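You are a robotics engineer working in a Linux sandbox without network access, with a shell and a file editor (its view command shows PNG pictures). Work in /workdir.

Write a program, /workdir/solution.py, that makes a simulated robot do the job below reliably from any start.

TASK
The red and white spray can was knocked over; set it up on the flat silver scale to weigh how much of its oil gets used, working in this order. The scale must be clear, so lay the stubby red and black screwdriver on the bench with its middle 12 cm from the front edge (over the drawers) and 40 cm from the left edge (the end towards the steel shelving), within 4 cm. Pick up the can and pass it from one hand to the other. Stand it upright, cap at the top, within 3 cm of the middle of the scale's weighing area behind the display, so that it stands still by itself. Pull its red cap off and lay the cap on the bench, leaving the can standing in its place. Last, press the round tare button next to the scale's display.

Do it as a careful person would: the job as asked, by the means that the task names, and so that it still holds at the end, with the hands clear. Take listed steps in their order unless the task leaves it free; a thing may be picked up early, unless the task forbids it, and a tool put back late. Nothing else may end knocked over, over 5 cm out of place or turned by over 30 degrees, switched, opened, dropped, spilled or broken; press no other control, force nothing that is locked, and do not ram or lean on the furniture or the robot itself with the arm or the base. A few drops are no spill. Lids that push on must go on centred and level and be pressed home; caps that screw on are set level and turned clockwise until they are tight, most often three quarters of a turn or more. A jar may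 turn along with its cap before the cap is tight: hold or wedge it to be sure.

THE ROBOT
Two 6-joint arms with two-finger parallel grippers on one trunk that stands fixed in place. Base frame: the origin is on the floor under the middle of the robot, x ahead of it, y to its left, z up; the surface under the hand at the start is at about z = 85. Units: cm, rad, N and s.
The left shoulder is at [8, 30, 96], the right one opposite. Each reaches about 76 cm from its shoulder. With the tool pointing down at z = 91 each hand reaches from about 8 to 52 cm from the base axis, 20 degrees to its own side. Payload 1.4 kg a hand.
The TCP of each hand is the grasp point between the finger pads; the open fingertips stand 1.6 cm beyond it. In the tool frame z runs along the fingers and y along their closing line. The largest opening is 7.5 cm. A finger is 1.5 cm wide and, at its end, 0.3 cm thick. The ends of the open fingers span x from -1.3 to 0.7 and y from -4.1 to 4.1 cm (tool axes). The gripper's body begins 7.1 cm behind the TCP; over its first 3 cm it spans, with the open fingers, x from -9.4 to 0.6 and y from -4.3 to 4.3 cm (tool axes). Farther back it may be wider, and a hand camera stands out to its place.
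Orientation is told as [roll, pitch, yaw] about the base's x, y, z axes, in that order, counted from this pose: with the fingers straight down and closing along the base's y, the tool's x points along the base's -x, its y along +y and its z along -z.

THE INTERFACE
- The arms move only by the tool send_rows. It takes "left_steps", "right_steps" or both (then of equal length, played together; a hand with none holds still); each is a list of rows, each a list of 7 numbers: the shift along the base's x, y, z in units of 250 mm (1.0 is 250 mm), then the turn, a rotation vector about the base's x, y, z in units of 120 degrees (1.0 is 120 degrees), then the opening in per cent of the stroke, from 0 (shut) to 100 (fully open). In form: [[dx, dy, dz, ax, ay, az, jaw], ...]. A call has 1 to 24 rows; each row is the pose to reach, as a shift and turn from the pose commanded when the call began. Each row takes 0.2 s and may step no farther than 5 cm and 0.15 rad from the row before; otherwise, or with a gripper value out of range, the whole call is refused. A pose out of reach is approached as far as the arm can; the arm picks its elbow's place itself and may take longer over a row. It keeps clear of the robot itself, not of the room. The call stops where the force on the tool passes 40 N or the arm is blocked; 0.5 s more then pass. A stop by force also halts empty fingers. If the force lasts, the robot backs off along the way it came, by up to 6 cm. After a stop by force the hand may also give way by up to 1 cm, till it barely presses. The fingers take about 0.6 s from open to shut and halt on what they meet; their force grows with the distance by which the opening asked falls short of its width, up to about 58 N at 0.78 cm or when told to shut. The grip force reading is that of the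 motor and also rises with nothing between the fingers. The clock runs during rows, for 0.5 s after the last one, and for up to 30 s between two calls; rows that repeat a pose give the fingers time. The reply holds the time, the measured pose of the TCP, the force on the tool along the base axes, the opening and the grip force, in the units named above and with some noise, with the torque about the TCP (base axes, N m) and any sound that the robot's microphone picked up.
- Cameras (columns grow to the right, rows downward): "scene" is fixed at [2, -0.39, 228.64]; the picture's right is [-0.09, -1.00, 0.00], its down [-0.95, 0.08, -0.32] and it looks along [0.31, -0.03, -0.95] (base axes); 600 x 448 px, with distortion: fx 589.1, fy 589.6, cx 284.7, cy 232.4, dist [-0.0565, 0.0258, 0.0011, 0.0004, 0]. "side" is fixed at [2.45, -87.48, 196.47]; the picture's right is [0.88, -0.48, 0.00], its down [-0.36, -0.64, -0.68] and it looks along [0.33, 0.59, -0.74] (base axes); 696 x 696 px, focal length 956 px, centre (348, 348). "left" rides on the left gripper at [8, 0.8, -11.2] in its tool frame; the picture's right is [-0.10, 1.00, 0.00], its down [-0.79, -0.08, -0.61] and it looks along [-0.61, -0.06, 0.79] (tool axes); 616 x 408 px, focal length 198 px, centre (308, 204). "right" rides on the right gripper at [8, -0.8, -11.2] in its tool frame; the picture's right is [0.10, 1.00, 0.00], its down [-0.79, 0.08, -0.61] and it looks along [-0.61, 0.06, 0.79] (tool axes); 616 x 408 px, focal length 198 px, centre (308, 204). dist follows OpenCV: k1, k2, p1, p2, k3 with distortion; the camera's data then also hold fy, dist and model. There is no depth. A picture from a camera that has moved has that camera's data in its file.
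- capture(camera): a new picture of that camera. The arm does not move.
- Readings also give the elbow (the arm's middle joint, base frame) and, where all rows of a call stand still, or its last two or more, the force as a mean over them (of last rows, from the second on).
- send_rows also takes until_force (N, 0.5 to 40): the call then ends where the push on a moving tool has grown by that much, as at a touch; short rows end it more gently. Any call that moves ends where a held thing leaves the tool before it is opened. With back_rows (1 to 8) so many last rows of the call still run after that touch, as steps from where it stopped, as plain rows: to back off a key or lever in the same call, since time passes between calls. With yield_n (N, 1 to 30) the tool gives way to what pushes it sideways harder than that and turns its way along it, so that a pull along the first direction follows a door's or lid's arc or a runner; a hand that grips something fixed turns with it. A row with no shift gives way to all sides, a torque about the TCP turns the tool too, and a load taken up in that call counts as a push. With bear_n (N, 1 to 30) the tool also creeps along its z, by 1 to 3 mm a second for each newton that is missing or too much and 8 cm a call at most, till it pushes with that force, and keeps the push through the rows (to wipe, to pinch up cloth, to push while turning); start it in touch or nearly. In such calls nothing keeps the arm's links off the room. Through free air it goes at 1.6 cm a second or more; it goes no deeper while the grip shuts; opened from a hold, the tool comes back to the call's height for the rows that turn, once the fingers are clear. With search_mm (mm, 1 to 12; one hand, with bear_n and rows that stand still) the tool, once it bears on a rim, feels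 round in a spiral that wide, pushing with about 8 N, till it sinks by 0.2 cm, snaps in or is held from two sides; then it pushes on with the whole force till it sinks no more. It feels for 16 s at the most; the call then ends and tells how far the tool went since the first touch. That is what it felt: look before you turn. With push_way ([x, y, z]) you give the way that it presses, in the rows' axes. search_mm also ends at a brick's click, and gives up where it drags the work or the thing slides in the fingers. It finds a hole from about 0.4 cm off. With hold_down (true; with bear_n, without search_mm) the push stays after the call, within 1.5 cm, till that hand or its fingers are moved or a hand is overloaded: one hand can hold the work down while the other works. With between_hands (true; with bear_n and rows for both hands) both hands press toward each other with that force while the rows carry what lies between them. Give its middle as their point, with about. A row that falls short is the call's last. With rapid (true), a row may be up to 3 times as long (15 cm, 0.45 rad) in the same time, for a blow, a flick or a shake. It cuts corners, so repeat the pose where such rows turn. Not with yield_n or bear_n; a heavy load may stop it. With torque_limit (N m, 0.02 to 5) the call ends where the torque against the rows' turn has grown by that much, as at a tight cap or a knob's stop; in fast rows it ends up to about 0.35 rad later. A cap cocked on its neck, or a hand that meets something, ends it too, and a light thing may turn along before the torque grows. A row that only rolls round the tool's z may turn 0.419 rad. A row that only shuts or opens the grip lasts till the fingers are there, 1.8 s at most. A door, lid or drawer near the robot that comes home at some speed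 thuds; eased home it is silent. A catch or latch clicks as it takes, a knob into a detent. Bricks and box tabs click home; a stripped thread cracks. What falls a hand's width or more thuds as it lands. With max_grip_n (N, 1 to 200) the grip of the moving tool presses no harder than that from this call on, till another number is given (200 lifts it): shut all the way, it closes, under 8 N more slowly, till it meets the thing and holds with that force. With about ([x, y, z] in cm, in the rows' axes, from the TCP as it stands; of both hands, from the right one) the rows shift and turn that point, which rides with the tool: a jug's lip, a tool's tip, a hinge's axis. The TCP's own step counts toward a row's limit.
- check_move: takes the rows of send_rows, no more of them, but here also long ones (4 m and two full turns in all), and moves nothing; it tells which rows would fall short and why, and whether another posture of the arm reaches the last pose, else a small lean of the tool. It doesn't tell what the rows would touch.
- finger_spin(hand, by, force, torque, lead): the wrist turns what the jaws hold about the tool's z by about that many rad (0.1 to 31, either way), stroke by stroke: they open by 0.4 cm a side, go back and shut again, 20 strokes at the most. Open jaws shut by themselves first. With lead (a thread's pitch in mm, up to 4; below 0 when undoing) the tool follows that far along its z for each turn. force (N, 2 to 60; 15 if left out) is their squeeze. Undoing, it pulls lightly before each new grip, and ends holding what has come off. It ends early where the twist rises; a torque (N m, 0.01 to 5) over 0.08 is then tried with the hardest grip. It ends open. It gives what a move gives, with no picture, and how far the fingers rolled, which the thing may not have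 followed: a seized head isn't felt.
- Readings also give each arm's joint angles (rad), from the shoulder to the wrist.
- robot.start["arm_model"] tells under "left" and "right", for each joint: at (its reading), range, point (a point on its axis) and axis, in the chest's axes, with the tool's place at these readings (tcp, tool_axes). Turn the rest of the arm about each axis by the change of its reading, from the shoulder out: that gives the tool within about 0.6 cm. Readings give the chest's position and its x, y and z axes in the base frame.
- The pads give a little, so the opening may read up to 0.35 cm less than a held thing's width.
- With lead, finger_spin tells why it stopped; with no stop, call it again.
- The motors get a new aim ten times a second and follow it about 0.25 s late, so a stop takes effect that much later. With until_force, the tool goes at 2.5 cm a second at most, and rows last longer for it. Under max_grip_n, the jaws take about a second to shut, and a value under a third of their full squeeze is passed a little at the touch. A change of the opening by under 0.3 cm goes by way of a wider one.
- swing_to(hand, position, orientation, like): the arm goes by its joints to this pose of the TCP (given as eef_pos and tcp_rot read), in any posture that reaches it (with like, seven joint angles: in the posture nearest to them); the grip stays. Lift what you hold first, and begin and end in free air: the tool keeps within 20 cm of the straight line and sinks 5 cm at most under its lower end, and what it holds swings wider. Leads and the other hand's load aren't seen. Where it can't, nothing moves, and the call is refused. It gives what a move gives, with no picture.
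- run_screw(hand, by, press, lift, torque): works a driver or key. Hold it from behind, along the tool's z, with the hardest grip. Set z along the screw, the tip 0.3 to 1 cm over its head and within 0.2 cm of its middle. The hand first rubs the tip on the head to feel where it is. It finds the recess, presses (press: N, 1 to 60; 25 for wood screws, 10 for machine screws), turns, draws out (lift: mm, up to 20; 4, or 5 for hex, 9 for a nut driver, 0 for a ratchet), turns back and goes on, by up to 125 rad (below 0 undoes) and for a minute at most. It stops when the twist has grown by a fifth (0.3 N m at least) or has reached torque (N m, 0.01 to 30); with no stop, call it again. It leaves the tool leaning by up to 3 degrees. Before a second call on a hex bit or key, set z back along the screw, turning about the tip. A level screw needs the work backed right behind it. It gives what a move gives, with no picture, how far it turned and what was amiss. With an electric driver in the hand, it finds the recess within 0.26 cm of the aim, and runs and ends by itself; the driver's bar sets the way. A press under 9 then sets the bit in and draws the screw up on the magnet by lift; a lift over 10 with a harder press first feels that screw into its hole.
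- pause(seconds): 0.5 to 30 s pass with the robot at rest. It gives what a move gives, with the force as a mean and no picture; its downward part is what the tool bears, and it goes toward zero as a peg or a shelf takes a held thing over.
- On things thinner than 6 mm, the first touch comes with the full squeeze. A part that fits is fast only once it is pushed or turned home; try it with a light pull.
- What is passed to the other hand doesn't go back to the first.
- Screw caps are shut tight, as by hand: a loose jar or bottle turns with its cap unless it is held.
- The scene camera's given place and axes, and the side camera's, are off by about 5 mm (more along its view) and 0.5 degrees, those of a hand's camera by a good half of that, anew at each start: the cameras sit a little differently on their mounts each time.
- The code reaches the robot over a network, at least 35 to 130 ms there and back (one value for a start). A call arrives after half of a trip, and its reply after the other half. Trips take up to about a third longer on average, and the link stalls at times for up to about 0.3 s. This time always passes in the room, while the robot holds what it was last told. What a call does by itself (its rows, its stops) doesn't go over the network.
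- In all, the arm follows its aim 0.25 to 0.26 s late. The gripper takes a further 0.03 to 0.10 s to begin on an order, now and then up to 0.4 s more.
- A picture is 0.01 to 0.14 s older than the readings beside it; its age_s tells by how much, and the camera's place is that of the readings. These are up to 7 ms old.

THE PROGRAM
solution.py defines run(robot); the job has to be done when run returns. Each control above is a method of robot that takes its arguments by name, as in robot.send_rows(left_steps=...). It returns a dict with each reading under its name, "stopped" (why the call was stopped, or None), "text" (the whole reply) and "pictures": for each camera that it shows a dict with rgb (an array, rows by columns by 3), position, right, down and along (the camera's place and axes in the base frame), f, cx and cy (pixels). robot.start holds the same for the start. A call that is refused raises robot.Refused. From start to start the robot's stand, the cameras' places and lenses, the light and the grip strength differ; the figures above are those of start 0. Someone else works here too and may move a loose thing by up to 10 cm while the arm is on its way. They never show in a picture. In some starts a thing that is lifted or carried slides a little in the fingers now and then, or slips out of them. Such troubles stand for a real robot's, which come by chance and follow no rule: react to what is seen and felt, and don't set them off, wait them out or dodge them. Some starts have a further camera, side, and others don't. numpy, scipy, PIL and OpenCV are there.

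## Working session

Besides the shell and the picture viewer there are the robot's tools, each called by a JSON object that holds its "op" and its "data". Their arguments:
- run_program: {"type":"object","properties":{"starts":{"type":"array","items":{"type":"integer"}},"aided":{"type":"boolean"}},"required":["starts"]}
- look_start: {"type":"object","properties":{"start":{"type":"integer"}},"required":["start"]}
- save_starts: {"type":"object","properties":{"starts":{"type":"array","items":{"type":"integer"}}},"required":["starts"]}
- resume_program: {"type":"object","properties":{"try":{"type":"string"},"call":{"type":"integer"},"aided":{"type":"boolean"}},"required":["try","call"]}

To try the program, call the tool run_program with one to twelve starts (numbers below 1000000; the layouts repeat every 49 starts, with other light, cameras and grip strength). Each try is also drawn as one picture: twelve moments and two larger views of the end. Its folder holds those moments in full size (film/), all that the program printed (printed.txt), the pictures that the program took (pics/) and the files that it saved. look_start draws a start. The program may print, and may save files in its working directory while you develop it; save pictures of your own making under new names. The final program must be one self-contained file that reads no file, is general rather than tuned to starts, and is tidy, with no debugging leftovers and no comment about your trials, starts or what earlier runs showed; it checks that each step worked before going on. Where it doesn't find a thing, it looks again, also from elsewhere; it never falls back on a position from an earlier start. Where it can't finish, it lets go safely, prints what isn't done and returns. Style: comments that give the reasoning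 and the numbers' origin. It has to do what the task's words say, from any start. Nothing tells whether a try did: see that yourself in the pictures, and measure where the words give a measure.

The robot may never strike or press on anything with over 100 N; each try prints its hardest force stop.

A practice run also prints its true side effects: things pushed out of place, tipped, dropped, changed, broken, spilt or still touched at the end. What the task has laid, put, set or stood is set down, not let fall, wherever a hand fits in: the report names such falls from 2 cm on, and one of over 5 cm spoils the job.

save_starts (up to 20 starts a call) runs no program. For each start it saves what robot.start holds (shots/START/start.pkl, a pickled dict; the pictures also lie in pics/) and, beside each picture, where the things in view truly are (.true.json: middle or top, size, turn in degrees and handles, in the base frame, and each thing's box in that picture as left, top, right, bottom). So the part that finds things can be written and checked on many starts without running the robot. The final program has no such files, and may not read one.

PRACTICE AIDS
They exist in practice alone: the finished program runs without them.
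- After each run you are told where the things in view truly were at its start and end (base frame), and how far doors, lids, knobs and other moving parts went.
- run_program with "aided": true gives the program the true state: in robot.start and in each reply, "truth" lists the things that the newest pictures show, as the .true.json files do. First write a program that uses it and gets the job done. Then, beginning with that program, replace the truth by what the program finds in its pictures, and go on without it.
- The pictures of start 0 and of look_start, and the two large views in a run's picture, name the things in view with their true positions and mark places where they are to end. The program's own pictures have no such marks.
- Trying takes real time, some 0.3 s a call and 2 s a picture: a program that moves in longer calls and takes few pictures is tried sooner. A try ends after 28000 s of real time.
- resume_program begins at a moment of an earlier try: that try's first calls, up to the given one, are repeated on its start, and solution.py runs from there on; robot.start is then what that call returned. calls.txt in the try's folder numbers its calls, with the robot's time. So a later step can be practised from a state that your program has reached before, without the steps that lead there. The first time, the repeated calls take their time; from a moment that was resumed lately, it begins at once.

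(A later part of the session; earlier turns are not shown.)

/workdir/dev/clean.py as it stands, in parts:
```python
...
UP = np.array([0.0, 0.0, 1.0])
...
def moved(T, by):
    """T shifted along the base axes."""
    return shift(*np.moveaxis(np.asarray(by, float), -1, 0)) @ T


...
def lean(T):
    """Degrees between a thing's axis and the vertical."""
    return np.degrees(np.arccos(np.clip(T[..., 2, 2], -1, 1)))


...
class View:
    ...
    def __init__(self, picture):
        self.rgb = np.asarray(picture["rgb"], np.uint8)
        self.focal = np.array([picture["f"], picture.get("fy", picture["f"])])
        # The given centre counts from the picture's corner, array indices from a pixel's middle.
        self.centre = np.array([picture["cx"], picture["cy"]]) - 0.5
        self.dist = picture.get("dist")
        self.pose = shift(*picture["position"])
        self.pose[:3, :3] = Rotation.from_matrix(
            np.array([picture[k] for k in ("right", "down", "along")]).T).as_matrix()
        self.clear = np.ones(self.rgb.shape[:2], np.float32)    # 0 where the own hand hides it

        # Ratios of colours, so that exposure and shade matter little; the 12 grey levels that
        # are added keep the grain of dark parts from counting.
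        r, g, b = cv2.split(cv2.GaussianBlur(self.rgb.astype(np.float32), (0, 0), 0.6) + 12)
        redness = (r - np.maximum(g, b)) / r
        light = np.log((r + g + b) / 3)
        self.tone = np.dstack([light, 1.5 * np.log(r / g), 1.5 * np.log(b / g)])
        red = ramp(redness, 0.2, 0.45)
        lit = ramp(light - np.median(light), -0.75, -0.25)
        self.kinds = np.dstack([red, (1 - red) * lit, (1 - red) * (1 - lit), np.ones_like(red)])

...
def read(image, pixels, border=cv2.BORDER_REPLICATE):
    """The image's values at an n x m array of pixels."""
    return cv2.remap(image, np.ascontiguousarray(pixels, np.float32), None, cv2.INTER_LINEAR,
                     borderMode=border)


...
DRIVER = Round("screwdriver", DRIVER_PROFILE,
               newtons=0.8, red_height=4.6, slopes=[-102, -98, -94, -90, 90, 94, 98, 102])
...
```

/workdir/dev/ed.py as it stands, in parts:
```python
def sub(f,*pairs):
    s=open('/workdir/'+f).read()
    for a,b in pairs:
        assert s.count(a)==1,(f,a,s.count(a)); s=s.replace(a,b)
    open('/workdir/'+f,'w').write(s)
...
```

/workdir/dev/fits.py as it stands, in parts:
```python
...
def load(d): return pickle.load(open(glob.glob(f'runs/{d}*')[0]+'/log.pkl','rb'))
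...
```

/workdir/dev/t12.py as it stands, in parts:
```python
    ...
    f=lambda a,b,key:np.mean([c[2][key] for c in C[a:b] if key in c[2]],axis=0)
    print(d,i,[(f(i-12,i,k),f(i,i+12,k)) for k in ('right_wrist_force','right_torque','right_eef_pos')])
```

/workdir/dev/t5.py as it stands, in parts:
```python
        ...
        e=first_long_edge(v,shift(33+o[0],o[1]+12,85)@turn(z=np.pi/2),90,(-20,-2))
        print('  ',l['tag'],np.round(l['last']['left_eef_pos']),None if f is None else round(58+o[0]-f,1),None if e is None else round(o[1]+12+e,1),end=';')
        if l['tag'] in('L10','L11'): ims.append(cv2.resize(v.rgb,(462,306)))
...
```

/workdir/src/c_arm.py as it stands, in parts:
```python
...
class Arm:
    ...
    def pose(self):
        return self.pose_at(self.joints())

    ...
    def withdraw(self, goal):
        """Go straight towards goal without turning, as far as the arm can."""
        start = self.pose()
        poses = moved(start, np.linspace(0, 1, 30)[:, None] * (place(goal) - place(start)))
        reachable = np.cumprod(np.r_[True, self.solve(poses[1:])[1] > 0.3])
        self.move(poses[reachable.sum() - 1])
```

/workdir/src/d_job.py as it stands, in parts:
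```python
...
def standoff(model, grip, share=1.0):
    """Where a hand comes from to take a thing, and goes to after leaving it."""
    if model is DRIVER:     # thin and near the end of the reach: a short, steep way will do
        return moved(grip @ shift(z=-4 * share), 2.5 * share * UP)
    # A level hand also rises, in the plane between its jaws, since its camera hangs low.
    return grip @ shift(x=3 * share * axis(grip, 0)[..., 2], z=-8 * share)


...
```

```bash
cd /workdir && cat src/d_job.py
```

```text
# ------------------------------------------------------------------- looking, taking, leaving

WORK_AREA, WORK_REACH = np.array([55.0, 0.0, BENCH_Z]), 65.0    # takes in all that hands reach
NEAR = 0.56     # share of the standoff at which the fingertips have almost reached the can
ALL_ROUND = degrees(0, 355, 5)


def standoff(model, grip, share=1.0):
    """Where a hand comes from to take a thing, and goes to after leaving it."""
    if model is DRIVER:     # thin and near the end of the reach: a short, steep way will do
        return moved(grip @ shift(z=-4 * share), 2.5 * share * UP)
    # A level hand also rises, in the plane between its jaws, since its camera hangs low.
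    return grip @ shift(x=3 * share * axis(grip, 0)[..., 2], z=-8 * share)


def apart(a, b):
    """The distance between two places, seen from above."""
    return np.linalg.norm((a - b)[..., :2], axis=-1)


def at_least(value, limit):
    """A cost that rises as a distance comes down to its limit, and is infinite below it."""
    return np.where(value > limit, 2 / np.maximum(value, limit), np.inf)


def cheapest(cost, what):
    if not np.isfinite(cost).any():
        raise NoWay(f"there is no way to {what}")
    return np.unravel_index(np.argmin(cost), np.shape(cost))


class Bench:
    """What is known of the bench, and the ways to find, take and leave things on it."""

    def __init__(self, robot):
        self.robot = robot
        readings, self.arms = dict(robot.start), []
        self.arms += [Arm(robot, name, readings, self.arms) for name in ("left", "right")]
        self.scene_offset = np.zeros(3)     # what the fixed camera's given place lacks
        self.scale = self.heights = None
        self.front = None       # a frame on the front edge, its x pointing onto the bench
        self.left_at = {}       # where each thing that was set down was last seen

    # Looking

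    def fixed_view(self, camera):
        view = View(self.robot.capture(camera=camera)["pictures"][camera])
        view.pose = moved(view.pose, self.scene_offset)
        return view

    def free_arms(self):
        return [arm for arm in self.arms if not arm.holds()]

    def park(self, arm):
        if apart(place(arm.pose()), place(arm.home)) > 4:
            arm.travel(arm.home, self.heights)

    def look_at(self, arm, point):
        """A hand's picture of a place, from as near as the arm allows. With these distances the
        place lies between the fingertips and the picture's edge."""
        back, pitch = grid(np.arange(10, 60, 2.0), degrees(50, 60, 5))
        way = heading(point[:2] - arm.root)
        poses = shift(*point[:2], BENCH_Z + 18) @ turn(z=way) @ shift(x=-back) @ aim(0, pitch)
        cost = self.strain(arm, None, poses) + 0.1 * back - 3 * pitch
        arm.travel(poses[cheapest(cost, "look there")], self.heights)
        arm.set_jaws(STROKE)
        return arm.look()

    def views(self):
        """Pictures to search: from above with the arms out of the way, then by the free hands."""
        free = self.free_arms()
        for arm in free:
            self.park(arm)
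        view = self.fixed_view("scene")
        if SCALE.fit(view, self.scale, (0.2, 0.2, 0, 0, 0, 0.5))[1] < SEEN:     # it was moved
            scale, score = find_scale(view, place(self.scale), 30)
            if score > SEEN:
                self.scale = scale
        if free == self.arms:
            self.heights = Heights(view, self.scale, self.front)
            for model, pose in self.left_at.items():
                self.heights.enter(model, pose)
        yield view
        for arm in free:
            for out in (0, 30):
                yield self.look_at(arm, WORK_AREA + [0, out * arm.side, 0])
            self.park(arm)

    def seek(self, view, model, around, reach):
        """Search a picture, leaving out the other red things that are known."""
        for other, pose in self.left_at.items():
            if other is not model:
                view.hide(other.hull(pose, 0.5))
        return find_resting(view, model, around, reach, self.scale)

    def measure(self, view, model, guess, spread):
        """The pose of a thing that should be at guess, or None. Had it been moved a little, a
        part of it might still fit there, so that fit must beat the best one nearby."""
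        if holder := self.hand_with(model):
            rivals = [(holder.slid(view), spread)]
        else:
            rival = self.seek(view, model, at(guess, model.red_height * UP), 12)[0]
            rivals = [] if rival is None else [(rival, resting_spread(rival, 0.6) / 2)]
        thing, score = model.best_of(view, [(guess, spread)] + rivals)
        return thing if score > SEEN else None

    def confirm(self, view, model, guess, spread):
        """Measure a thing that plans have been made for. Among other things these hold within
        3 cm of guess; in free air, farther."""
        thing = self.measure(view, model, guess, spread)
        ends, limit = [np.zeros(3), 2 * model.middle], 8 if self.hand_with(model) else 3
        if thing is None or apart(apply(thing, ends), apply(guess, ends)).max() > limit:
            raise Trouble(f"the {model.name} is not where it was")
        return thing

    def find(self, model):
        """Look where a thing was left, with the nearer hand; failing that, everywhere."""
        guess = self.left_at.get(model)
        if guess is not None:
            middle = at(guess, model.middle)
            arm = min(self.free_arms(), key=lambda arm: apart(place(arm.pose()), middle))
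            thing = self.measure(self.look_at(arm, middle), model, guess, resting_spread(guess, 0.3))
            if thing is not None:
                self.left_at[model] = thing
                self.heights.enter(model, thing)
                return thing
            del self.left_at[model]
        for view in self.views():
            if model is DRIVER:     # patches of the can could pass for it, but not the reverse
                can, score = self.seek(view, CAN, WORK_AREA, WORK_REACH)
                if score > SEEN:
                    view.hide(CAN.hull(can, 0.5))
            thing, score = self.seek(view, model, WORK_AREA, WORK_REACH)
            if score > SEEN:
                return thing
        raise Trouble(f"the {model.name} is nowhere to be seen")

    # Taking

    def strain(self, arm, model, poses, opening=STROKE, heights=None):
        """The cost of each tool pose in reach, nearness to things and load; infinite if it won't
        do. The heights are upper bounds, so to dip below them is dear but not ruled out."""
        q, spare = arm.solve(poses)
        cost, ok = np.full(spare.shape, np.inf), spare > 0.4
        if ok.any():
            both = np.array([poses[ok], standoff(model, poses[ok])])
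            hand = hand_points(opening)
            points = apply(both, hand)
            points[..., 2] -= 0.07 * np.linalg.norm(hand, axis=1)   # allow for 4 degrees of lean
            over = (points[..., 2] - surface_under(self.scale, points)).min((0, 2))
            cost[ok] = np.where(over > 0, at_least(arm.solve(both)[1].min(0), 0.4), np.inf)
            for margin, price in ((0.5, 0.4), (1.5, 0.3), (2.5, 0.1)):
                dip = np.maximum(0, (heights or self.heights).near(points, margin) - points[..., 2])
                cost[ok] += price * np.linalg.norm(dip.max(0), axis=1)
            if isinstance(model, Round):
                cost[ok] += 4 * np.maximum(0, 1.4 * model.newtons - arm.strength(q[ok]))
        return cost

    def still_there(self, arm, driver, spread):
        """Check the screwdriver just before taking it. The hand's camera is then too low to
        measure it afresh, and its view may be barred; if so, the one from above is asked."""
        try:
            seen = self.confirm(arm.look(), DRIVER, driver, spread)
        except Trouble:
            seen = self.confirm(self.fixed_view("scene"), DRIVER, driver, spread)
        if apart(at(seen, HANDLE_MIDDLE * UP), at(driver, HANDLE_MIDDLE * UP)) > 1.4:
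            raise Trouble("the screwdriver no longer lies between the fingers' paths")

    def close_in(self, arm, model, thing, grip, spread):
        """Take hold of a thing at grip (in its frame), and tell where it was. What almost fills
        the jaws is measured twice more on the way in."""
        arm.set_jaws(model.opening)
        arm.travel(standoff(model, thing @ grip), self.heights)
        if model is DRIVER:
            self.still_there(arm, thing, spread)
        else:
            thing = self.confirm(arm.look(), model, thing, spread)
            arm.move(standoff(model, thing @ grip))
            arm.move(standoff(model, thing @ grip, NEAR))
            thing = self.confirm(arm.look(), model, thing, np.array(spread) / 2)
        arm.settle(standoff(model, thing @ grip, NEAR))
        arm.settle(thing @ grip)
        arm.grip(model, thing)
        return thing

    def pick_up(self, model, found, options):
        """Lift a thing with the best of options(arm, thing): grips and their costs."""
        def best(arms, thing):
            grips, costs = zip(*(options(arm, thing) for arm in arms))
            costs = [cost + self.strain(arm, model, thing @ some, model.opening, others)
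                     + 20 * axis(thing @ some, 1)[:, 2] ** 2        # both fingers equally high
                     for arm, some, cost in zip(arms, grips, costs)]
            hand, grip = cheapest(np.array(costs), f"grip the {model.name}")
            return arms[hand], grips[hand][grip]

        others = self.heights.without(model, found)
        self.heights.enter(model, found)
        arm = best(self.free_arms(), found)[0]
        for other in self.free_arms():
            if other is not arm:
                self.park(other)
        middle, spread = at(found, model.middle), resting_spread(found, 0.3)
        thing = self.confirm(self.look_at(arm, middle), model, found, spread)
        # Where it seems to lie lower, so does what it lies on: plan with the known height.
        grip = best([arm], moved(thing, (middle - at(thing, model.middle)) * UP))[1]
        self.close_in(arm, model, thing, grip, 0.7 * spread)
        self.left_at.pop(model, None)
        self.heights = others
        arm.withdraw(moved(arm.pose(), 3 * UP) if lean(thing) < 45
                     else standoff(model, arm.pose(), 0.7))
        arm.check_load()
        return arm

    def hand_with(self, model):
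        return next((arm for arm in self.arms if arm.holds() and arm.load is model), None)

    # Leaving

    def rests(self, arm, places, slopes, step=5):
        """Ways to leave a hand's load with its middle over one of the places, the jaws level and
        its axis at one of the slopes from the vertical, and their costs. A slope that is no
        quarter turn lets it tip the last bit; that is for where the camera needs the room. On
        its side, a round thing may roll."""
        model = arm.load
        which, way, slope = grid(np.arange(len(places)), degrees(0, 360 - step, step),
                                 np.radians(slopes))
        poses = turn(z=way) @ turn(y=slope) @ shift(z=-model.length / 2)
        lowest = (np.minimum(place(poses)[:, 2], at(poses, 2 * model.middle)[:, 2])
                  - model.radius * abs(np.sin(slope)))
        poses = moved(poses, places[which] - lowest[:, None] * UP)
        opening = min(STROKE, arm.reading("grip_width") + LEEWAY)
        return poses, (4 * abs(np.sin(2 * slope)) + 8 * abs(np.sin(slope))
                       + self.strain(arm, model, poses @ np.linalg.inv(arm.held), opening))

    def free_rests(self, arm):
        """The same on bare bench, with a hand's breadth to other things and to the edge."""
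        model = arm.load
        x, y = grid(np.arange(8, 30, 2.0), np.arange(-60, 46, 3.0))
        places = apply(self.front, np.c_[x, y, 0 * x])
        places = places[self.heights.near(places, model.radius + 1.5) == BENCH_Z]
        if not len(places):
            raise NoWay(f"there is no room for the {model.name}")
        poses, cost = self.rests(arm, places, model.slopes, 15)
        poses, cost = poses[np.isfinite(cost)], cost[np.isfinite(cost)]
        line = apply(poses, np.linspace(0, model.length, 7)[:, None] * UP)
        for margin, price in ((1.5, np.inf), (3.5, 1.0), (5.5, 0.5)):
            cost[(self.heights.near(line, model.radius + margin) > BENCH_Z).any(1)] += price
        inside = ((line - place(self.front)) @ axis(self.front, 0)).min(1, initial=np.inf)
        return poses, (cost + 4 * at_least(inside - model.radius, 2)
                       + 0.05 * apart(place(poses), place(arm.home)))

    def put_down(self, arm, rests, cost):
        model = arm.load
        rest = rests[cheapest(cost, f"set the {model.name} down")]
        arm.travel(moved(rest @ np.linalg.inv(arm.held), 3 * UP), self.heights)
        planned = arm.held
        arm.check_load()
        if np.linalg.norm(model.hull(arm.held) - model.hull(planned), axis=1).max() > 1.5:
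            raise Trouble(f"the {model.name} has slid in the {arm.name} hand")
        arm.set_down(rest @ np.linalg.inv(arm.held))
        arm.let_go()
        # It comes to rest upright or on its side.
        middle = at(rest, model.middle)
        foot = shift(*middle[:2], surface_under(self.scale, middle))
        self.left_at[model] = foot if abs(axis(rest)[2]) > 0.7 else (
            foot @ shift(z=model.radius) @ lying(heading(axis(rest))) @ shift(*-model.middle))
        self.heights.enter(model, self.left_at[model])
        arm.withdraw(standoff(model, arm.pose()))

    def recover(self):
        """After trouble, take the hands that carry nothing out of the way. Each has two tries,
        since a slip may be reported only by stopping the call after it."""
        for arm in self.free_arms() * 2:
            if self.heights and apart(place(arm.pose()), place(arm.home)) > 4:
                try:
                    arm.let_go()
                    arm.withdraw(standoff(None, arm.pose()))
                    self.park(arm)
                except Trouble as trouble:
                    print(f"While backing off, {trouble}.")

    def clear_hands(self):
        """Set down whatever is still held, and park."""
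        self.recover()
        for arm in self.arms * 3:
            try:
                if arm.holds():
                    self.put_down(arm, *self.free_rests(arm))
                    self.park(arm)
            except Trouble as trouble:
                print(f"While putting things down, {trouble}.")
                self.recover()


# ----------------------------------------------------------------------------------- the job

def cap_grips(arm, cap):
    """Grips of a loose cap, from any side."""
    around, pitch, roll = grid(ALL_ROUND, degrees(-80, 80, 10), [0, np.pi])
    return shift(z=CAP_LENGTH / 2) @ aim(around, pitch, roll), 0 * around


class Job(Bench):
    """The task's steps. Each goes on from how things stand, does nothing if it finds its aim
< truncated lines 307-322 >
..., FAST)
        for camera in ("scene", "side"):
            if camera in self.robot.start["pictures"]:
                yield self.fixed_view(camera), 0.3
        for arm in self.arms:
            arm.move(moved(aim(-0.7 * arm.side, 1.1), [30, 14 * arm.side, BENCH_Z + 22]), FAST)
            view = arm.look()
            arm.move(arm.home, FAST)
            yield view, 2.0

    def survey(self):
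        """Find the scale, the way that the bench runs, and its front edge."""
        for view, doubt in self.overviews():
            lack = level_by_room(view, np.eye(4), np.radians([doubt, doubt, 8]))
            scale, score = find_scale(view, WORK_AREA, 35)
            if lack is not None and score > SEEN:
                room = moved(turn(z=-lack[2]), [*place(scale)[:2], BENCH_Z])
                depth = first_long_edge(view, room @ turn(z=np.pi), 50, (-35, 35))
                if depth:
                    self.scale, self.front = scale, room @ shift(x=-depth)
                    self.heights = Heights(view, self.scale, self.front)
                    return
        raise Trouble("the scale or the bench's front edge is nowhere to be seen")

    def align_cameras(self):
        """Shift the cameras so that all see the scale in one place: between where the two hands
        see it, as they are nearer, and at its known height."""
        tries = moved(self.scale, np.array(grid(*[np.arange(-4, 4.1, 0.25)] * 2, [-1, 0, 1])).T)
        for arm in self.arms:
            arm.room = self.front
            arm.look()      # a second posture for the arm's calibration
            seen, score = SCALE.search(self.look_at(arm, place(self.scale)), tries,
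                                       (0.6, 0.6, 0.6, 0.2, 0.2, 0.7))
            if score < SEEN:
                raise Trouble(f"the {arm.name} hand doesn't see the scale")
            arm.offset += place(self.scale) - place(seen)
            self.park(arm)
        common = np.mean([arm.offset for arm in self.arms], axis=0) * [1, 1, 0]
        self.scale, self.front = moved(self.scale, -common), moved(self.front, -common)
        self.scene_offset -= common
        for arm in self.arms:
            arm.offset -= common

    def get_bearings(self):
        if self.goal is not None:
            return
        self.survey()
        self.align_cameras()
        # The fixed cameras often miss the left edge. The left hand seeks it from the scale's
        # side on, in the bare strip along the front, till two of its pictures agree.
        arm, widths = self.arms[0], []
        strip = self.front @ turn(z=np.pi / 2) @ shift(x=12)
        for step in ([0, 0, 0], [-3, 5, 0], [3, -4, 0], [-5, -2, 2], [-6, 10, 1]):
            arm.move(moved(arm.home, step), FAST)
            width = first_long_edge(arm.look(), strip, 90, (-20, -2))
            if width:
                widths.append(width)
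                alike = [other for other in widths if abs(other - width) < 1.5]
                if len(alike) > 1:
                    self.goal = at(strip, [np.mean(alike) - GOAL_FROM_LEFT, -GOAL_FROM_FRONT, 0])
                    return
        raise Trouble("the bench's left edge is nowhere to be seen")

    # The screwdriver

    def driver_grips(self, arm, driver):
        """Pinches of the handle with the fingers' ends, best by the hand nearer to the goal. Far
        out the hand can't be turned square to the handle; the pads hold it askew as well."""
        end, skew, pitch, roll = grid([0, np.pi], degrees(-40, 40, 2.5), degrees(30, 90, 2.5),
                                      degrees(-10, 10, 5))
        tools = moved(aim(heading(axis(driver)) + end + skew, pitch, roll),
                      at(driver, HANDLE_MIDDLE * UP)) @ shift(0.1, 0, -0.7)
        grips = np.linalg.inv(driver) @ tools
        return grips, (14 * axis(grips, 1)[:, 2] ** 2 + 4 * (pitch - 1) ** 2
                       + 0.05 * apart(arm.root, self.goal[:2]))

    def driver_in_place(self, driver):
        """Of the 4 cm allowed, half are left for the errors of measuring."""
        return DRIVER in self.left_at and apart(at(driver, DRIVER_LENGTH / 2 * UP), self.goal) < 2

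    def clear_scale(self):
        arm = self.hand_with(DRIVER)
        if not arm:
            driver = self.find(DRIVER)
            if self.driver_in_place(driver):
                return
            arm = self.pick_up(DRIVER, driver, self.driver_grips)
        rests, cost = self.rests(arm, self.goal[None], DRIVER.slopes)
        if np.isinf(cost).all():    # then as near as can be, for the other hand to go on
            rests, cost = self.free_rests(arm)
            cost += 0.3 * apart(place(rests), self.goal)
        self.put_down(arm, rests, cost)
        if not self.driver_in_place(self.find(DRIVER)):
            raise Trouble("the screwdriver doesn't lie in its place")

    # The can

    def can_grips(self, arm, can):
        """The giver leaves room on the can for the taker; the taker needs its camera, which
        hangs towards the foot, to stay above the foot. Any other grip is a last resort."""
        height, around, pitch, roll = grid([4.5, 8.0, 10.5, 12.0], ALL_ROUND, degrees(-50, 15, 5),
                                           [0, np.pi])
        grips = shift(z=height) @ aim(around, np.where(roll, -pitch, pitch), roll)
        if self.passed:
            lowest = apply(grips, HAND_CAMERA)[..., 2].min(1)
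            serves = (arm is self.taker) & (roll == 0) & (lowest > 0)
            cost = 3 * (pitch - 0.2) ** 2 + 0.2 * abs(height - 10.5)
        else:
            serves = (arm is self.giver) & (abs(height - 8.25) > 3)
            cost = 3 * (pitch + 0.35) ** 2 + roll + 0.5 * height
        return grips, np.where(serves, cost, 30 + pitch ** 2 + 0.5 * abs(height - 8))

    def hand_over(self):
        giver, taker = self.giver, self.taker

        def takings():      # from the side that faces away from the giver
            given = np.linalg.inv(giver.held)
            height, around = grid(np.arange(7.6, 12, 0.5), degrees(130, 230, 10))
            grips = shift(z=height) @ aim(heading(axis(given)) + around, np.radians(12))
            return grips, (2 * at_least(hands_gap(giver.held @ grips), 0.6)
                           + 0.3 * (height - 10.6) ** 2)

        # Midway between the arms and well over the bench, in case the can slips.
        inward, nod, spin, high = grid(degrees(0, 90, 10), degrees(-90, 90, 30),
                                       degrees(0, 350, 10), [19.0, 22.0])
        cans = (shift(place(self.front)[0] + 13, 3 * taker.side, BENCH_Z + high) @ turn(y=nod)
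                @ turn(x=-taker.side * inward) @ turn(z=spin) @ shift(*-CAN.middle))
        cost = (self.strain(giver, CAN, cans @ np.linalg.inv(giver.held))
                + 2 * (inward - 0.35) ** 2 + nod ** 2 + 0.1 * high)
        best = np.argsort(cost)[:120]
        grips, grip_cost = takings()
        cost = cost[best, None] + grip_cost + self.strain(taker, CAN, cans[best, None] @ grips)
        goal = cans[best[cheapest(cost, "pass the can")[0]]] @ np.linalg.inv(giver.held)
        giver.travel(goal, self.heights)
        giver.settle(goal)
        giver.check_load()

        can = giver.pose() @ giver.held
        grips, cost = takings()
        grip = grips[cheapest(cost + self.strain(taker, CAN, can @ grips), "take the can over")]
        self.close_in(taker, CAN, can, grip, (1, 1, 1, 3, 3, 0))
        giver.load, self.passed = None, True
        taker.move(taker.pose())    # it takes up the weight
        giver.let_go()
        giver.withdraw(standoff(CAN, giver.pose()))
        self.park(giver)
        taker.check_load()

    def can_in_place(self, can):
        """Of the 3 cm allowed, 1 is left for the errors of measuring."""
        return (self.can in self.left_at and lean(can) < 10
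                and apart(place(can), at(self.scale, PAN)) < 2)

    def stand_can(self):
        arm = self.hand_with(self.can)
        if not arm:
            can = self.find(self.can)
            if self.can_in_place(can):
                return
            if not self.giver:
                self.giver, self.taker = sorted(self.arms, key=lambda a: -a.side * place(can)[1])
            arm = self.pick_up(self.can, can, self.can_grips)
        try:
            if arm is self.giver and not self.passed:
                self.hand_over()
                arm = self.taker
            if arm is not self.taker or not self.passed:
                raise NoWay("the can is in the wrong hand")
            self.put_down(arm, *self.rests(arm, at(self.scale, PAN)[None], [0.0]))
        except NoWay:
            # Lay it where the hand whose turn it is can get the grip that it needs.
            grip = shift(z=10.5) @ aim(0, 0.1) if self.passed else shift(z=4.5) @ aim(0, -0.35)
            rests, cost = self.free_rests(arm)
            cans = moved(lying(heading(axis(rests))), place(rests))
            cost[lean(rests) < 45] = np.inf
            self.put_down(arm, rests, cost + self.strain(
                self.taker if self.passed else self.giver, CAN, cans @ grip))
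            raise
        if not self.can_in_place(self.find(self.can)):
            raise Trouble("the can doesn't stand in its place")

    # The cap

    def pull_cap(self):
        """The cap holds with about twice the can's weight, so one hand holds the can down."""
        if self.can is OPEN_CAN:
            return
        holder, puller = self.taker, self.giver
        can = shift(*place(self.left_at[CAN])[:2], BENCH_Z + SCALE_HEIGHT)
        others = self.heights.without(CAN, can)
        # The holder is as low as its camera lets it be. Both grip with the fingers' ends only,
        # and from opposite sides, so that their wedges pass each other.
        hold_way, pull_way, pitch = grid(degrees(30, 90, 5), degrees(30, 90, 5), degrees(10, 30, 5))
        holds = shift(z=8.7) @ aim(-holder.side * hold_way, np.radians(5)) @ shift(z=-0.8)
        pulls = shift(z=16.0) @ aim(-puller.side * pull_way, pitch) @ shift(z=-0.3)
        best = cheapest(self.strain(holder, CAN, can @ holds, STROKE, others)
                        + self.strain(puller, CAN, can @ pulls, STROKE, others)
                        + at_least(puller.solve(can @ shift(z=4) @ pulls)[1], 0.4)
                        + 2 * at_least(hands_gap(np.linalg.inv(holds) @ pulls), 0.4)
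                        + 3 * (pitch - 0.6) ** 2, "get both hands on the can")
        can = self.close_in(holder, CAN, can, holds[best], 0.6 * resting_spread(can, 0.3))
        holder.load = None      # the scale bears it
        self.close_in(puller, CAN, can, pulls[best], resting_spread(can, 0.3))
        puller.load = None
        for arm in self.arms:
            arm.heard = ""
            arm.relax()

        # Wiggle it, which loosens it, and pull harder only step by step: the soft arm springs up
        # by about 1 cm a newton. Beyond 9 N it lags so far that the robot takes it to be blocked.
        seated = puller.pose()
        for newtons, twist in ((4, 4), (5, -4), (6, 6), (7, -6), (8, 8), (8, -10), (8, 12)):
            holder.push(-min(newtons + 1, 7), place(holder.held))
            puller.push(newtons, place(puller.held), np.radians(twist))
            popped = "pop" in holder.heard + puller.heard
            if popped or place(puller.pose())[2] > place(seated)[2] + 2.5:
                break
        else:
            for arm in (puller, holder):
                arm.push(0, place(arm.held))
            raise Trouble("the cap doesn't come off")
        puller.load, puller.held = CAP, puller.held @ shift(z=CAP_SEAT)
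        if not puller.holds() and not popped:
            raise Trouble("the fingers slid off the cap")
        self.can, self.left_at[OPEN_CAN] = OPEN_CAN, self.left_at.pop(CAN)
        puller.withdraw(moved(seated, 6 * UP))      # well clear of the nozzle
        holder.push(0, place(holder.held))
        holder.let_go()
        holder.withdraw(standoff(CAN, holder.pose()))
        self.park(holder)
        puller.check_load()

    def lay_cap(self):
        arm = self.hand_with(CAP)
        if not arm:
            cap = self.find(CAP)
            if CAP in self.left_at:
                return
            arm = self.pick_up(CAP, cap, cap_grips)
        self.put_down(arm, *self.free_rests(arm))
        cap = self.left_at[CAP]
        self.confirm(arm.look(), CAP, cap, resting_spread(cap, 0.5))
        self.park(arm)

    # The button

    def tare(self):
        """Press with the corner of the shut fingertips, harder until the button clicks."""
        tip = np.array([0.6, 0, 1.6])
        way, pitch = grid(degrees(-80, 80, 5), degrees(45, 70, 5))
        presses = moved(aim(way, pitch), TARE) @ shift(*-tip)
        hand, best = cheapest(np.array([
            self.strain(arm, SCALE, self.scale @ presses, 0) + (pitch - 1) ** 2
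            + (way + 0.7 * arm.side) ** 2 + 0.03 * apart(place(arm.pose()), place(self.scale))
            for arm in self.arms]), "press the button")
        arm = self.arms[hand]
        self.park(self.arms[1 - hand])
        arm.travel(standoff(SCALE, self.scale @ presses[best]), self.heights)
        scale, score = SCALE.fit(arm.look(), self.scale, (0.5, 0.5, 0.4, 0.3, 0.3, 0.7))
        if score < SEEN:
            raise Trouble(f"the {arm.name} hand doesn't see the scale")
        press = scale @ presses[best]
        arm.set_jaws(0)
        arm.settle(moved(press, 1.5 * UP))
        arm.heard = ""
        arm.move(moved(press, 0.4 * UP))
        for newtons in (5, 8):
            arm.push(-newtons, tip)
            if "click" in arm.heard:
                break
        arm.move(moved(press, 2 * UP))
        arm.move(standoff(SCALE, press))
        if "click" not in arm.heard:
            raise Trouble("the button didn't click")
        self.park(arm)


def run(robot):
    job = Job(robot)
    steps = [(job.get_bearings, "finding the scale and the bench's edges"),
             (job.clear_scale, "laying the screwdriver in its place"),
             (job.stand_can, "passing the can and standing it on the scale"),
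             (job.pull_cap, "pulling the cap off"),
             (job.lay_cap, "laying the cap on the bench"),
             (job.clear_scale, "checking that the screwdriver is still in its place"),
             (job.stand_can, "checking that the can is still in its place"),
             (job.tare, "pressing the tare button")]
    to_do = list(steps)
    for _ in range(12):
        if job.free_arms() == job.arms:     # a mishap may have undone something: go over it all
            to_do = list(steps)
        try:
            while to_do:
                to_do[0][0]()
                del to_do[0]
            print("The job is done.")
            return
        except Trouble as trouble:
            print(f"While {to_do[0][1]}: {trouble}.")
            job.recover()
    job.clear_hands()
    print("Not done: " + "; ".join(name for _, name in to_do) + ".")
```

```bash
cd /workdir && sed -n 300,325p src/d_job.py; cat dev/mkfault.py; cat dev/wrap.py; cat dev/build.sh; python dev/t14.py
```

```text
    """Grips of a loose cap, from any side."""
    around, pitch, roll = grid(ALL_ROUND, degrees(-80, 80, 10), [0, np.pi])
    return shift(z=CAP_LENGTH / 2) @ aim(around, pitch, roll), 0 * around


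class Job(Bench):
    """The task's steps. Each goes on from how things stand, does nothing if it finds its aim
    reached, and raises Trouble unless it has seen so in the end."""

    def __init__(self, robot):
        super().__init__(robot)
        self.goal = None                    # of the screwdriver
        self.giver = self.taker = None
        self.passed = False                 # the can has changed hands
        self.can = CAN                      # the model that it matches now

    # Bearings

    def overviews(self):
        """Pictures of the bench's middle, and the degrees by which their cameras may lean."""
        for arm in self.arms:       # straight up first: nothing is known yet of what stands where
            arm.withdraw(shift(*place(arm.pose())[:2], BENCH_Z + 14))
            arm.move(arm.home, FAST)
        for camera in ("scene", "side"):
            if camera in self.robot.start["pictures"]:
                yield self.fixed_view(camera), 0.3
# usage: mkfault.py start:fault ...   (practice only: my own gripper drops things to exercise the recovery paths)
import sys,pickle
m={}
for a in sys.argv[1:]:
    s,f=a.split(':'); S=pickle.load(open(f'/workdir/shots/{s}/start.pkl','rb')); m[round(float(S['pictures']['scene']['f']),1)]=f
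assert len(m)==len(sys.argv)-1
open('/workdir/solution.py','a').write('''
_run2 = run
def run(robot):
    fault = %r.get(round(float(robot.start['pictures']['scene']['f']),1)); print('fault', fault); done = []
    def drop(a):
        done.append(1); a.set_jaws(7.5); robot.pause(seconds=1.0); a.set_jaws(0)
    cl, sd, pc = Arm.check_load, Arm.set_down, Job.pull_cap; n = {}
    def check_load(a):
        k = (a.name[0], a.load.name[:3]); n[k] = n.get(k, 0) + 1
        if not done and fault == '%%s%%s%%d' %% (*k, n[k]): drop(a)
        return cl(a)
    Arm.check_load = check_load
    def pull_cap(j):
        if fault == 'movecan' and not done:
            done.append(1); old = j.left_at[CAN]; a = j.pick_up(CAN, old, j.can_grips); top = j.heights.top.copy()
            j.put_down(a, *j.rests(a, at(j.scale, PAN + [-3, -4.5, 0])[None], [0.0])); j.look_at(a, place(old) - [6, 0, 0])
            j.left_at[CAN] = old; j.heights.top = top; j.heights.enter(CAN, old)
        return pc(j)
    Job.pull_cap = pull_cap
    _run2(robot)
''' % m)


# ---- development wrapper (not part of the final program)
import pickle, traceback, time as _time
np.set_printoptions(precision=2, suppress=True, linewidth=220)
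_run = run
def run(robot):
    out = open('trace.txt', 'w'); calls = []; fits = []; state = {'truth': None, 'depth': 0}
    def say(*a): print('%3d' % len(calls), ' ' * state['depth'], *a, file=out, flush=True)
    class Proxy:
        start = robot.start; Refused = robot.Refused
        def __getattr__(s, n):
            def f(**kw):
                r = getattr(robot, n)(**kw); calls.append((n, kw, {k: (v if k != 'pictures' else {c: dict(p) for c, p in v.items()}) for k, v in r.items()}))
                if r.get('truth') and n == 'capture': state['truth'] = r['truth']
                ex = [x for x in r.get('text', '').split('\n') if x and not x.startswith(('left_', 'right_', 'chest', 'clock', 'left joints', 'right joints'))]
                if ex and n != 'capture': say('TEXT', ex)
                return r
            return f
    def desc(T): return '%s az%.0f p%.0f' % (place(T).round(1), np.degrees(heading(axis(T))), lean(T) - 90)
    def hook(cls, name, after=None, before=None):
        if not hasattr(cls, name): return
        f = getattr(cls, name)
        def g(s, *a, **k):
            if before: before(s, *a, **k)
            r = f(s, *a, **k)
            if after: after(s, r, *a, **k)
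            return r
        setattr(cls, name, g)
    def err(n):
        def f(s, r, goal, *a, **k):
            E = np.linalg.inv(goal) @ s.pose()
            say(s.name[0], n, desc(goal), 'err', place(E), np.degrees(rotation_between(np.eye(4), E)).round(1), 'sp%.1f' % s.solve(goal)[1], 'w', s.reading('grip_width'))
        return f
    for n in ('settle', 'travel', 'set_down'): hook(Arm, n, err(n))
    hook(Arm, 'move', err('.move'))
    hook(Arm, 'push', lambda s, r, f, *a, **k: say(s.name[0], 'push', np.round(f,1), np.round(np.degrees(a[1:]),0), 'at', place(s.pose()), 'p%.1f' % (lean(s.pose()) - 90), 'F', s.reading('wrist_force'), 'w', s.reading('grip_width')))
    hook(Arm, 'relax', lambda s, r: say(s.name[0], 'relax', desc(s.pose())))
    hook(Arm, 'set_jaws', lambda s, r, o: say(s.name[0], 'jaws %.1f' % o, s.reading('grip_width'), s.reading('gripper_force'), desc(s.pose())))
    hook(Arm, 'look', lambda s, r: say(s.name[0], '.look twist', np.degrees(s.twist), 'n', len(s.levels), 'off', s.offset, 'mount', np.median(s.mounts or [np.zeros(6)], axis=0)[:3]))
    hook(Arm, 'check_load', lambda s, r: say(s.name[0], 'tool in load', desc(np.linalg.inv(s.held))))
    def fit(s, r, view, guess, spread):
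        if s is FINGERS or state.get('searching'): return
        note(s, r, view, guess)
    def note(s, r, view, guess=None):
        if r[0] is None: return say('FIT none')
        name = getattr(s, 'name', 'scale'); T = r[0]; tr = ''
        key = {'can': ('penetrating oil can', 8.1), 'cap': ('lid', 2.3), 'screwdriver': ('stubby screwdriver', 4.75)}.get(name)
        for t in state['truth'] or []:
            if key and t['name'] == key[0]: tr = 'true %s tilt %s est-true %s' % (t['centre'], t.get('tilt'), at(T, key[1] * UP) - t['centre'])
        say('FIT#%d' % len(fits), name, '%.2f' % r[1], desc(T), 'moved %s' % (at(T, s.middle) - at(guess, s.middle)) if guess is not None else 'search', tr)
        fits.append(([k for k, v in globals().items() if v is s][0], len(calls) - 1 - [c[0] for c in calls][::-1].index('capture'), view.pose.copy(), view.clear > 0, T, r[1], guess))
    hook(Model, 'fit', fit)
    def enter(*a, **k): state['searching'] = state.get('searching', 0) + 1
    def leave(): state['searching'] -= 1; return not state['searching']
    hook(Model, 'search', lambda s, r, view, *a, **k: leave() and note(s, r, view), enter)
    hook(Model, 'best_of', lambda s, r, view, g: leave() and note(s, r, view, g[0][0]), enter)
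    hook(Bench, 'seek', lambda s, r, view, m, a, reach: leave() and (note(m, r, view) if reach > 20 else say('.rival %.2f' % r[1], desc(r[0]) if r[1] else '')), enter)
    for n in 'get_bearings clear_scale hand_over stand_can pull_cap lay_cap tare recover'.split():
        hook(Job, n, None, (lambda n: lambda s, *a, **k: (say('=====', n), state.update(job=s)))(n))
    ti = Trouble.__init__
    Trouble.__init__ = lambda s, *a: (say('TROUBLE', *a), ti(s, *a))[1]
    t0 = _time.process_time()
    try: _run(Proxy())
    except Exception: say(traceback.format_exc()); print(traceback.format_exc()[-500:])
    say('cpu %.0f' % (_time.process_time() - t0))
    j = state.get('job'); say('goal', j.goal, 'offs', [a.offset for a in j.arms], 'twists', [np.degrees(a.twist) for a in j.arms])
    pickle.dump(dict(start={k: (v if k != 'pictures' else {c: dict(p) for c, p in v.items()}) for k, v in robot.start.items()}, calls=calls, fits=fits, top=j.heights.top if j and j.heights else None), open('log.pkl', 'wb'))
cd /workdir; cat src/a_geom.py src/b_vision.py src/c_arm.py src/d_job.py > dev/clean.py
if [ "$1" = final ]; then cp dev/clean.py solution.py; else cat dev/clean.py dev/wrap.py > solution.py; fi
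python -c "import solution"
0 can(0, 0) c7.2 h4 r az-49 p65 sp4.0 stone 2.4 | can(5, 0) c12.3 h4 r az-36 p57 sp3.9 tape 1.2 | can(0, 7) c13.5 h4 r az-43 p59 sp5.4 tape 1.7 | can(-3, -7) c2.9 h4 r az-49 p65 sp7.0 stone 3.3 |
   stand l az-45 p12 sp10.7 knob 7.9 | pull l az-70 p5 sp6.0 knob 4.8 | pull r az55 p20 sp6.8 tape 5.6 | tare l az-40 p45 sp10.1 tape 5.5 |
1 can(0, 0) c8.2 h4 r az-43 p59 sp2.4 tape 1.5 | can(5, 0) c14.2 h4 r az-38 p46 sp3.1 tape -1.2!! | can(0, 7) c13.9 h4 r az-40 p52 sp4.5 tape 1.2 | can(-3, -7) c3.7 h4 r az-40 p63 sp3.4 stone 3.2 |
   stand l az-30 p12 sp6.5 knob 8.8 | pull l az-70 p5 sp4.2 knob 4.8 | pull r az55 p15 sp5.4 tape 4.3 | tare r az40 p50 sp10.9 tape 4.3 |
2 can(0, 0) c7.2 h4 r az-49 p65 sp3.9 stone 2.4 | can(5, 0) c12.3 h4 r az-36 p57 sp3.8 tape 1.2 | can(0, 7) c11.7 h4 r az-36 p57 sp8.8 tape 1.8 | can(-3, -7) c3.4 h4 r az-49 p65 sp5.4 stone 3.3 |
   stand l az-35 p12 sp7.8 knob 8.4 | pull l az-75 p5 sp5.8 knob 4.3 | pull r az50 p25 sp8.0 tape 7.1 | tare r az40 p50 sp11.6 tape 4.3 |
3 can(0, 0) c4.9 h4 r az-15 p76 sp6.1 stone 2.3 | can(5, 0) c12.0 h4 r az-31 p61 sp7.7 tape 2.4 | can(0, 7) c12.0 h4 r az-31 p61 sp9.4 tape 2.8 | can(-3, -7) c3.5 h4 r az-60 p75 sp5.4 stamp 3.5 |
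   stand l az-20 p12 sp10.4 tape 9.1 | pull l az-70 p5 sp7.3 knob 4.8 | pull r az55 p30 sp8.6 tape 8.3 | tare r az40 p55 sp11.2 tape 4.2 |
4 can(0, 0) c6.9 h4 r az-49 p65 sp4.2 stone 2.4 | can(5, 0) c12.3 h4 r az-36 p57 sp4.1 tape 1.2 | can(0, 7) c13.4 h4 r az-43 p59 sp6.5 tape 1.7 | can(-3, -7) c3.0 h4 r az-49 p65 sp6.5 stone 3.3 |
   stand l az-35 p12 sp10.6 knob 8.4 | pull l az-75 p5 sp5.9 knob 4.3 | pull r az50 p25 sp7.1 tape 7.1 | tare r az40 p50 sp12.3 tape 4.3 |
```

```bash
cd /workdir && python - <<'E'
exec(open('/workdir/dev/ed.py').read())
sub('src/d_job.py',("""        arm.withdraw(moved(arm.pose(), 3 * UP) if lean(thing) < 45
                     else standoff(model, arm.pose(), 0.7))
""","""        arm.withdraw(standoff(model, arm.pose(), 0.7) if model is DRIVER
                     else moved(arm.pose(), 4 * UP))
"""))
s=open('dev/mkfault.py').read()
s=s.replace("round(float(S['pictures']['scene']['f']),1)","tuple(round(float(x),1) for x in list(S['pictures']['scene']['position'])+list(S['left_eef_pos']))")
s=s.replace("round(float(robot.start['pictures']['scene']['f']),1)","tuple(round(float(x),1) for x in list(robot.start['pictures']['scene']['position'])+list(robot.start['left_eef_pos']))")
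open('dev/mkfault.py','w').write(s)
import pickle
for i in list(range(0,12))+[19]:
    S=pickle.load(open(f'shots/{i}/start.pkl','rb')); p=S['pictures']['scene']; print(i,p['position'],p['f'],p['cx'],S['left_eef_pos'],S['right_eef_pos'], S['pictures']['left']['f'])
L=pickle.load(open('runs/018_start19/log.pkl','rb'))['start']; p=L['pictures']['scene']; print(p['position'],p['f'],p['cx'],L['left_eef_pos'],L['right_eef_pos'])
E
cat dev/ed.py
```

```text
0 [  2.    -0.39 228.64] 589.1 284.7 [39.71, 30.3, 88.53] [30.65, -30.21, 88.43] 198.2
1 [ 62.43 -14.09 201.32] 506.0 284.7 [39.89, 29.99, 88.69] [39.84, -30.04, 88.6] 198.2
2 [ 58.43 -39.69 198.98] 413.6 284.7 [39.8, 30.04, 88.59] [39.82, -30.37, 88.45] 198.2
3 [ 36.89 -21.61 201.69] 523.9 284.7 [39.87, 30.13, 88.51] [39.8, -29.85, 88.44] 198.2
4 [ 80.26 -13.96 195.02] 589.1 284.7 [39.9, 29.88, 88.61] [39.87, -30.29, 88.48] 198.2
5 [ 20.11   8.82 232.71] 589.1 284.7 [39.76, 30.1, 88.5] [30.65, -30.02, 88.44] 198.2
6 [ 45.55 -35.32 198.68] 539.0 284.7 [39.81, 30.14, 88.56] [39.8, -30.07, 88.45] 198.2
7 [ 50.74 -30.72 202.22] 423.5 284.7 [39.65, 29.99, 88.56] [39.81, -30.08, 88.44] 198.2
8 [ 42.76 -37.4  197.82] 451.6 284.7 [39.74, 29.69, 88.48] [39.68, -30.07, 88.43] 198.2
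9 [ 44.2   -0.97 202.48] 589.1 284.7 [39.65, 30.25, 88.55] [39.7, -29.87, 88.45] 198.2
10 [ 51.43 -17.44 199.69] 419.4 284.7 [39.87, 29.91, 88.6] [30.35, -29.8, 88.51] 198.2
11 [ 28.33  -6.4  200.48] 589.1 284.7 [39.89, 30.27, 88.49] [39.72, -30.19, 88.42] 198.2
19 [ 22.94  11.57 198.09] 474.0 284.7 [39.84, 30.27, 88.61] [39.76, -29.73, 88.41] 198.2
[ 22.94  11.57 198.09] 474.0 284.7 [39.84, 30.27, 88.61] [39.76, -29.73, 88.41]
def sub(f,*pairs):
    s=open('/workdir/'+f).read()
    for a,b in pairs:
        assert s.count(a)==1,(f,a,s.count(a)); s=s.replace(a,b)
    open('/workdir/'+f,'w').write(s)
def between(f,a,b,new):
    s=open('/workdir/'+f).read(); i=s.index(a); j=s.index(b,i) if b else len(s)
    open('/workdir/'+f,'w').write(s[:i]+new+s[j:])
```

```bash
cd /workdir && sh dev/build.sh && python dev/mkfault.py 1:rcan2 2:lcan1 3:lcan2 4:rcap1 5:movecan && python -c "import solution" && tail -22 solution.py | head -5 | cut -c1-300
```

```text
    j = state.get('job'); say('goal', j.goal, 'offs', [a.offset for a in j.arms], 'twists', [np.degrees(a.twist) for a in j.arms])
    pickle.dump(dict(start={k: (v if k != 'pictures' else {c: dict(p) for c, p in v.items()}) for k, v in robot.start.items()}, calls=calls, fits=fits, top=j.heights.top if j and j.heights else None), open('log.pkl', 'wb'))

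_run2 = run
def run(robot):
```

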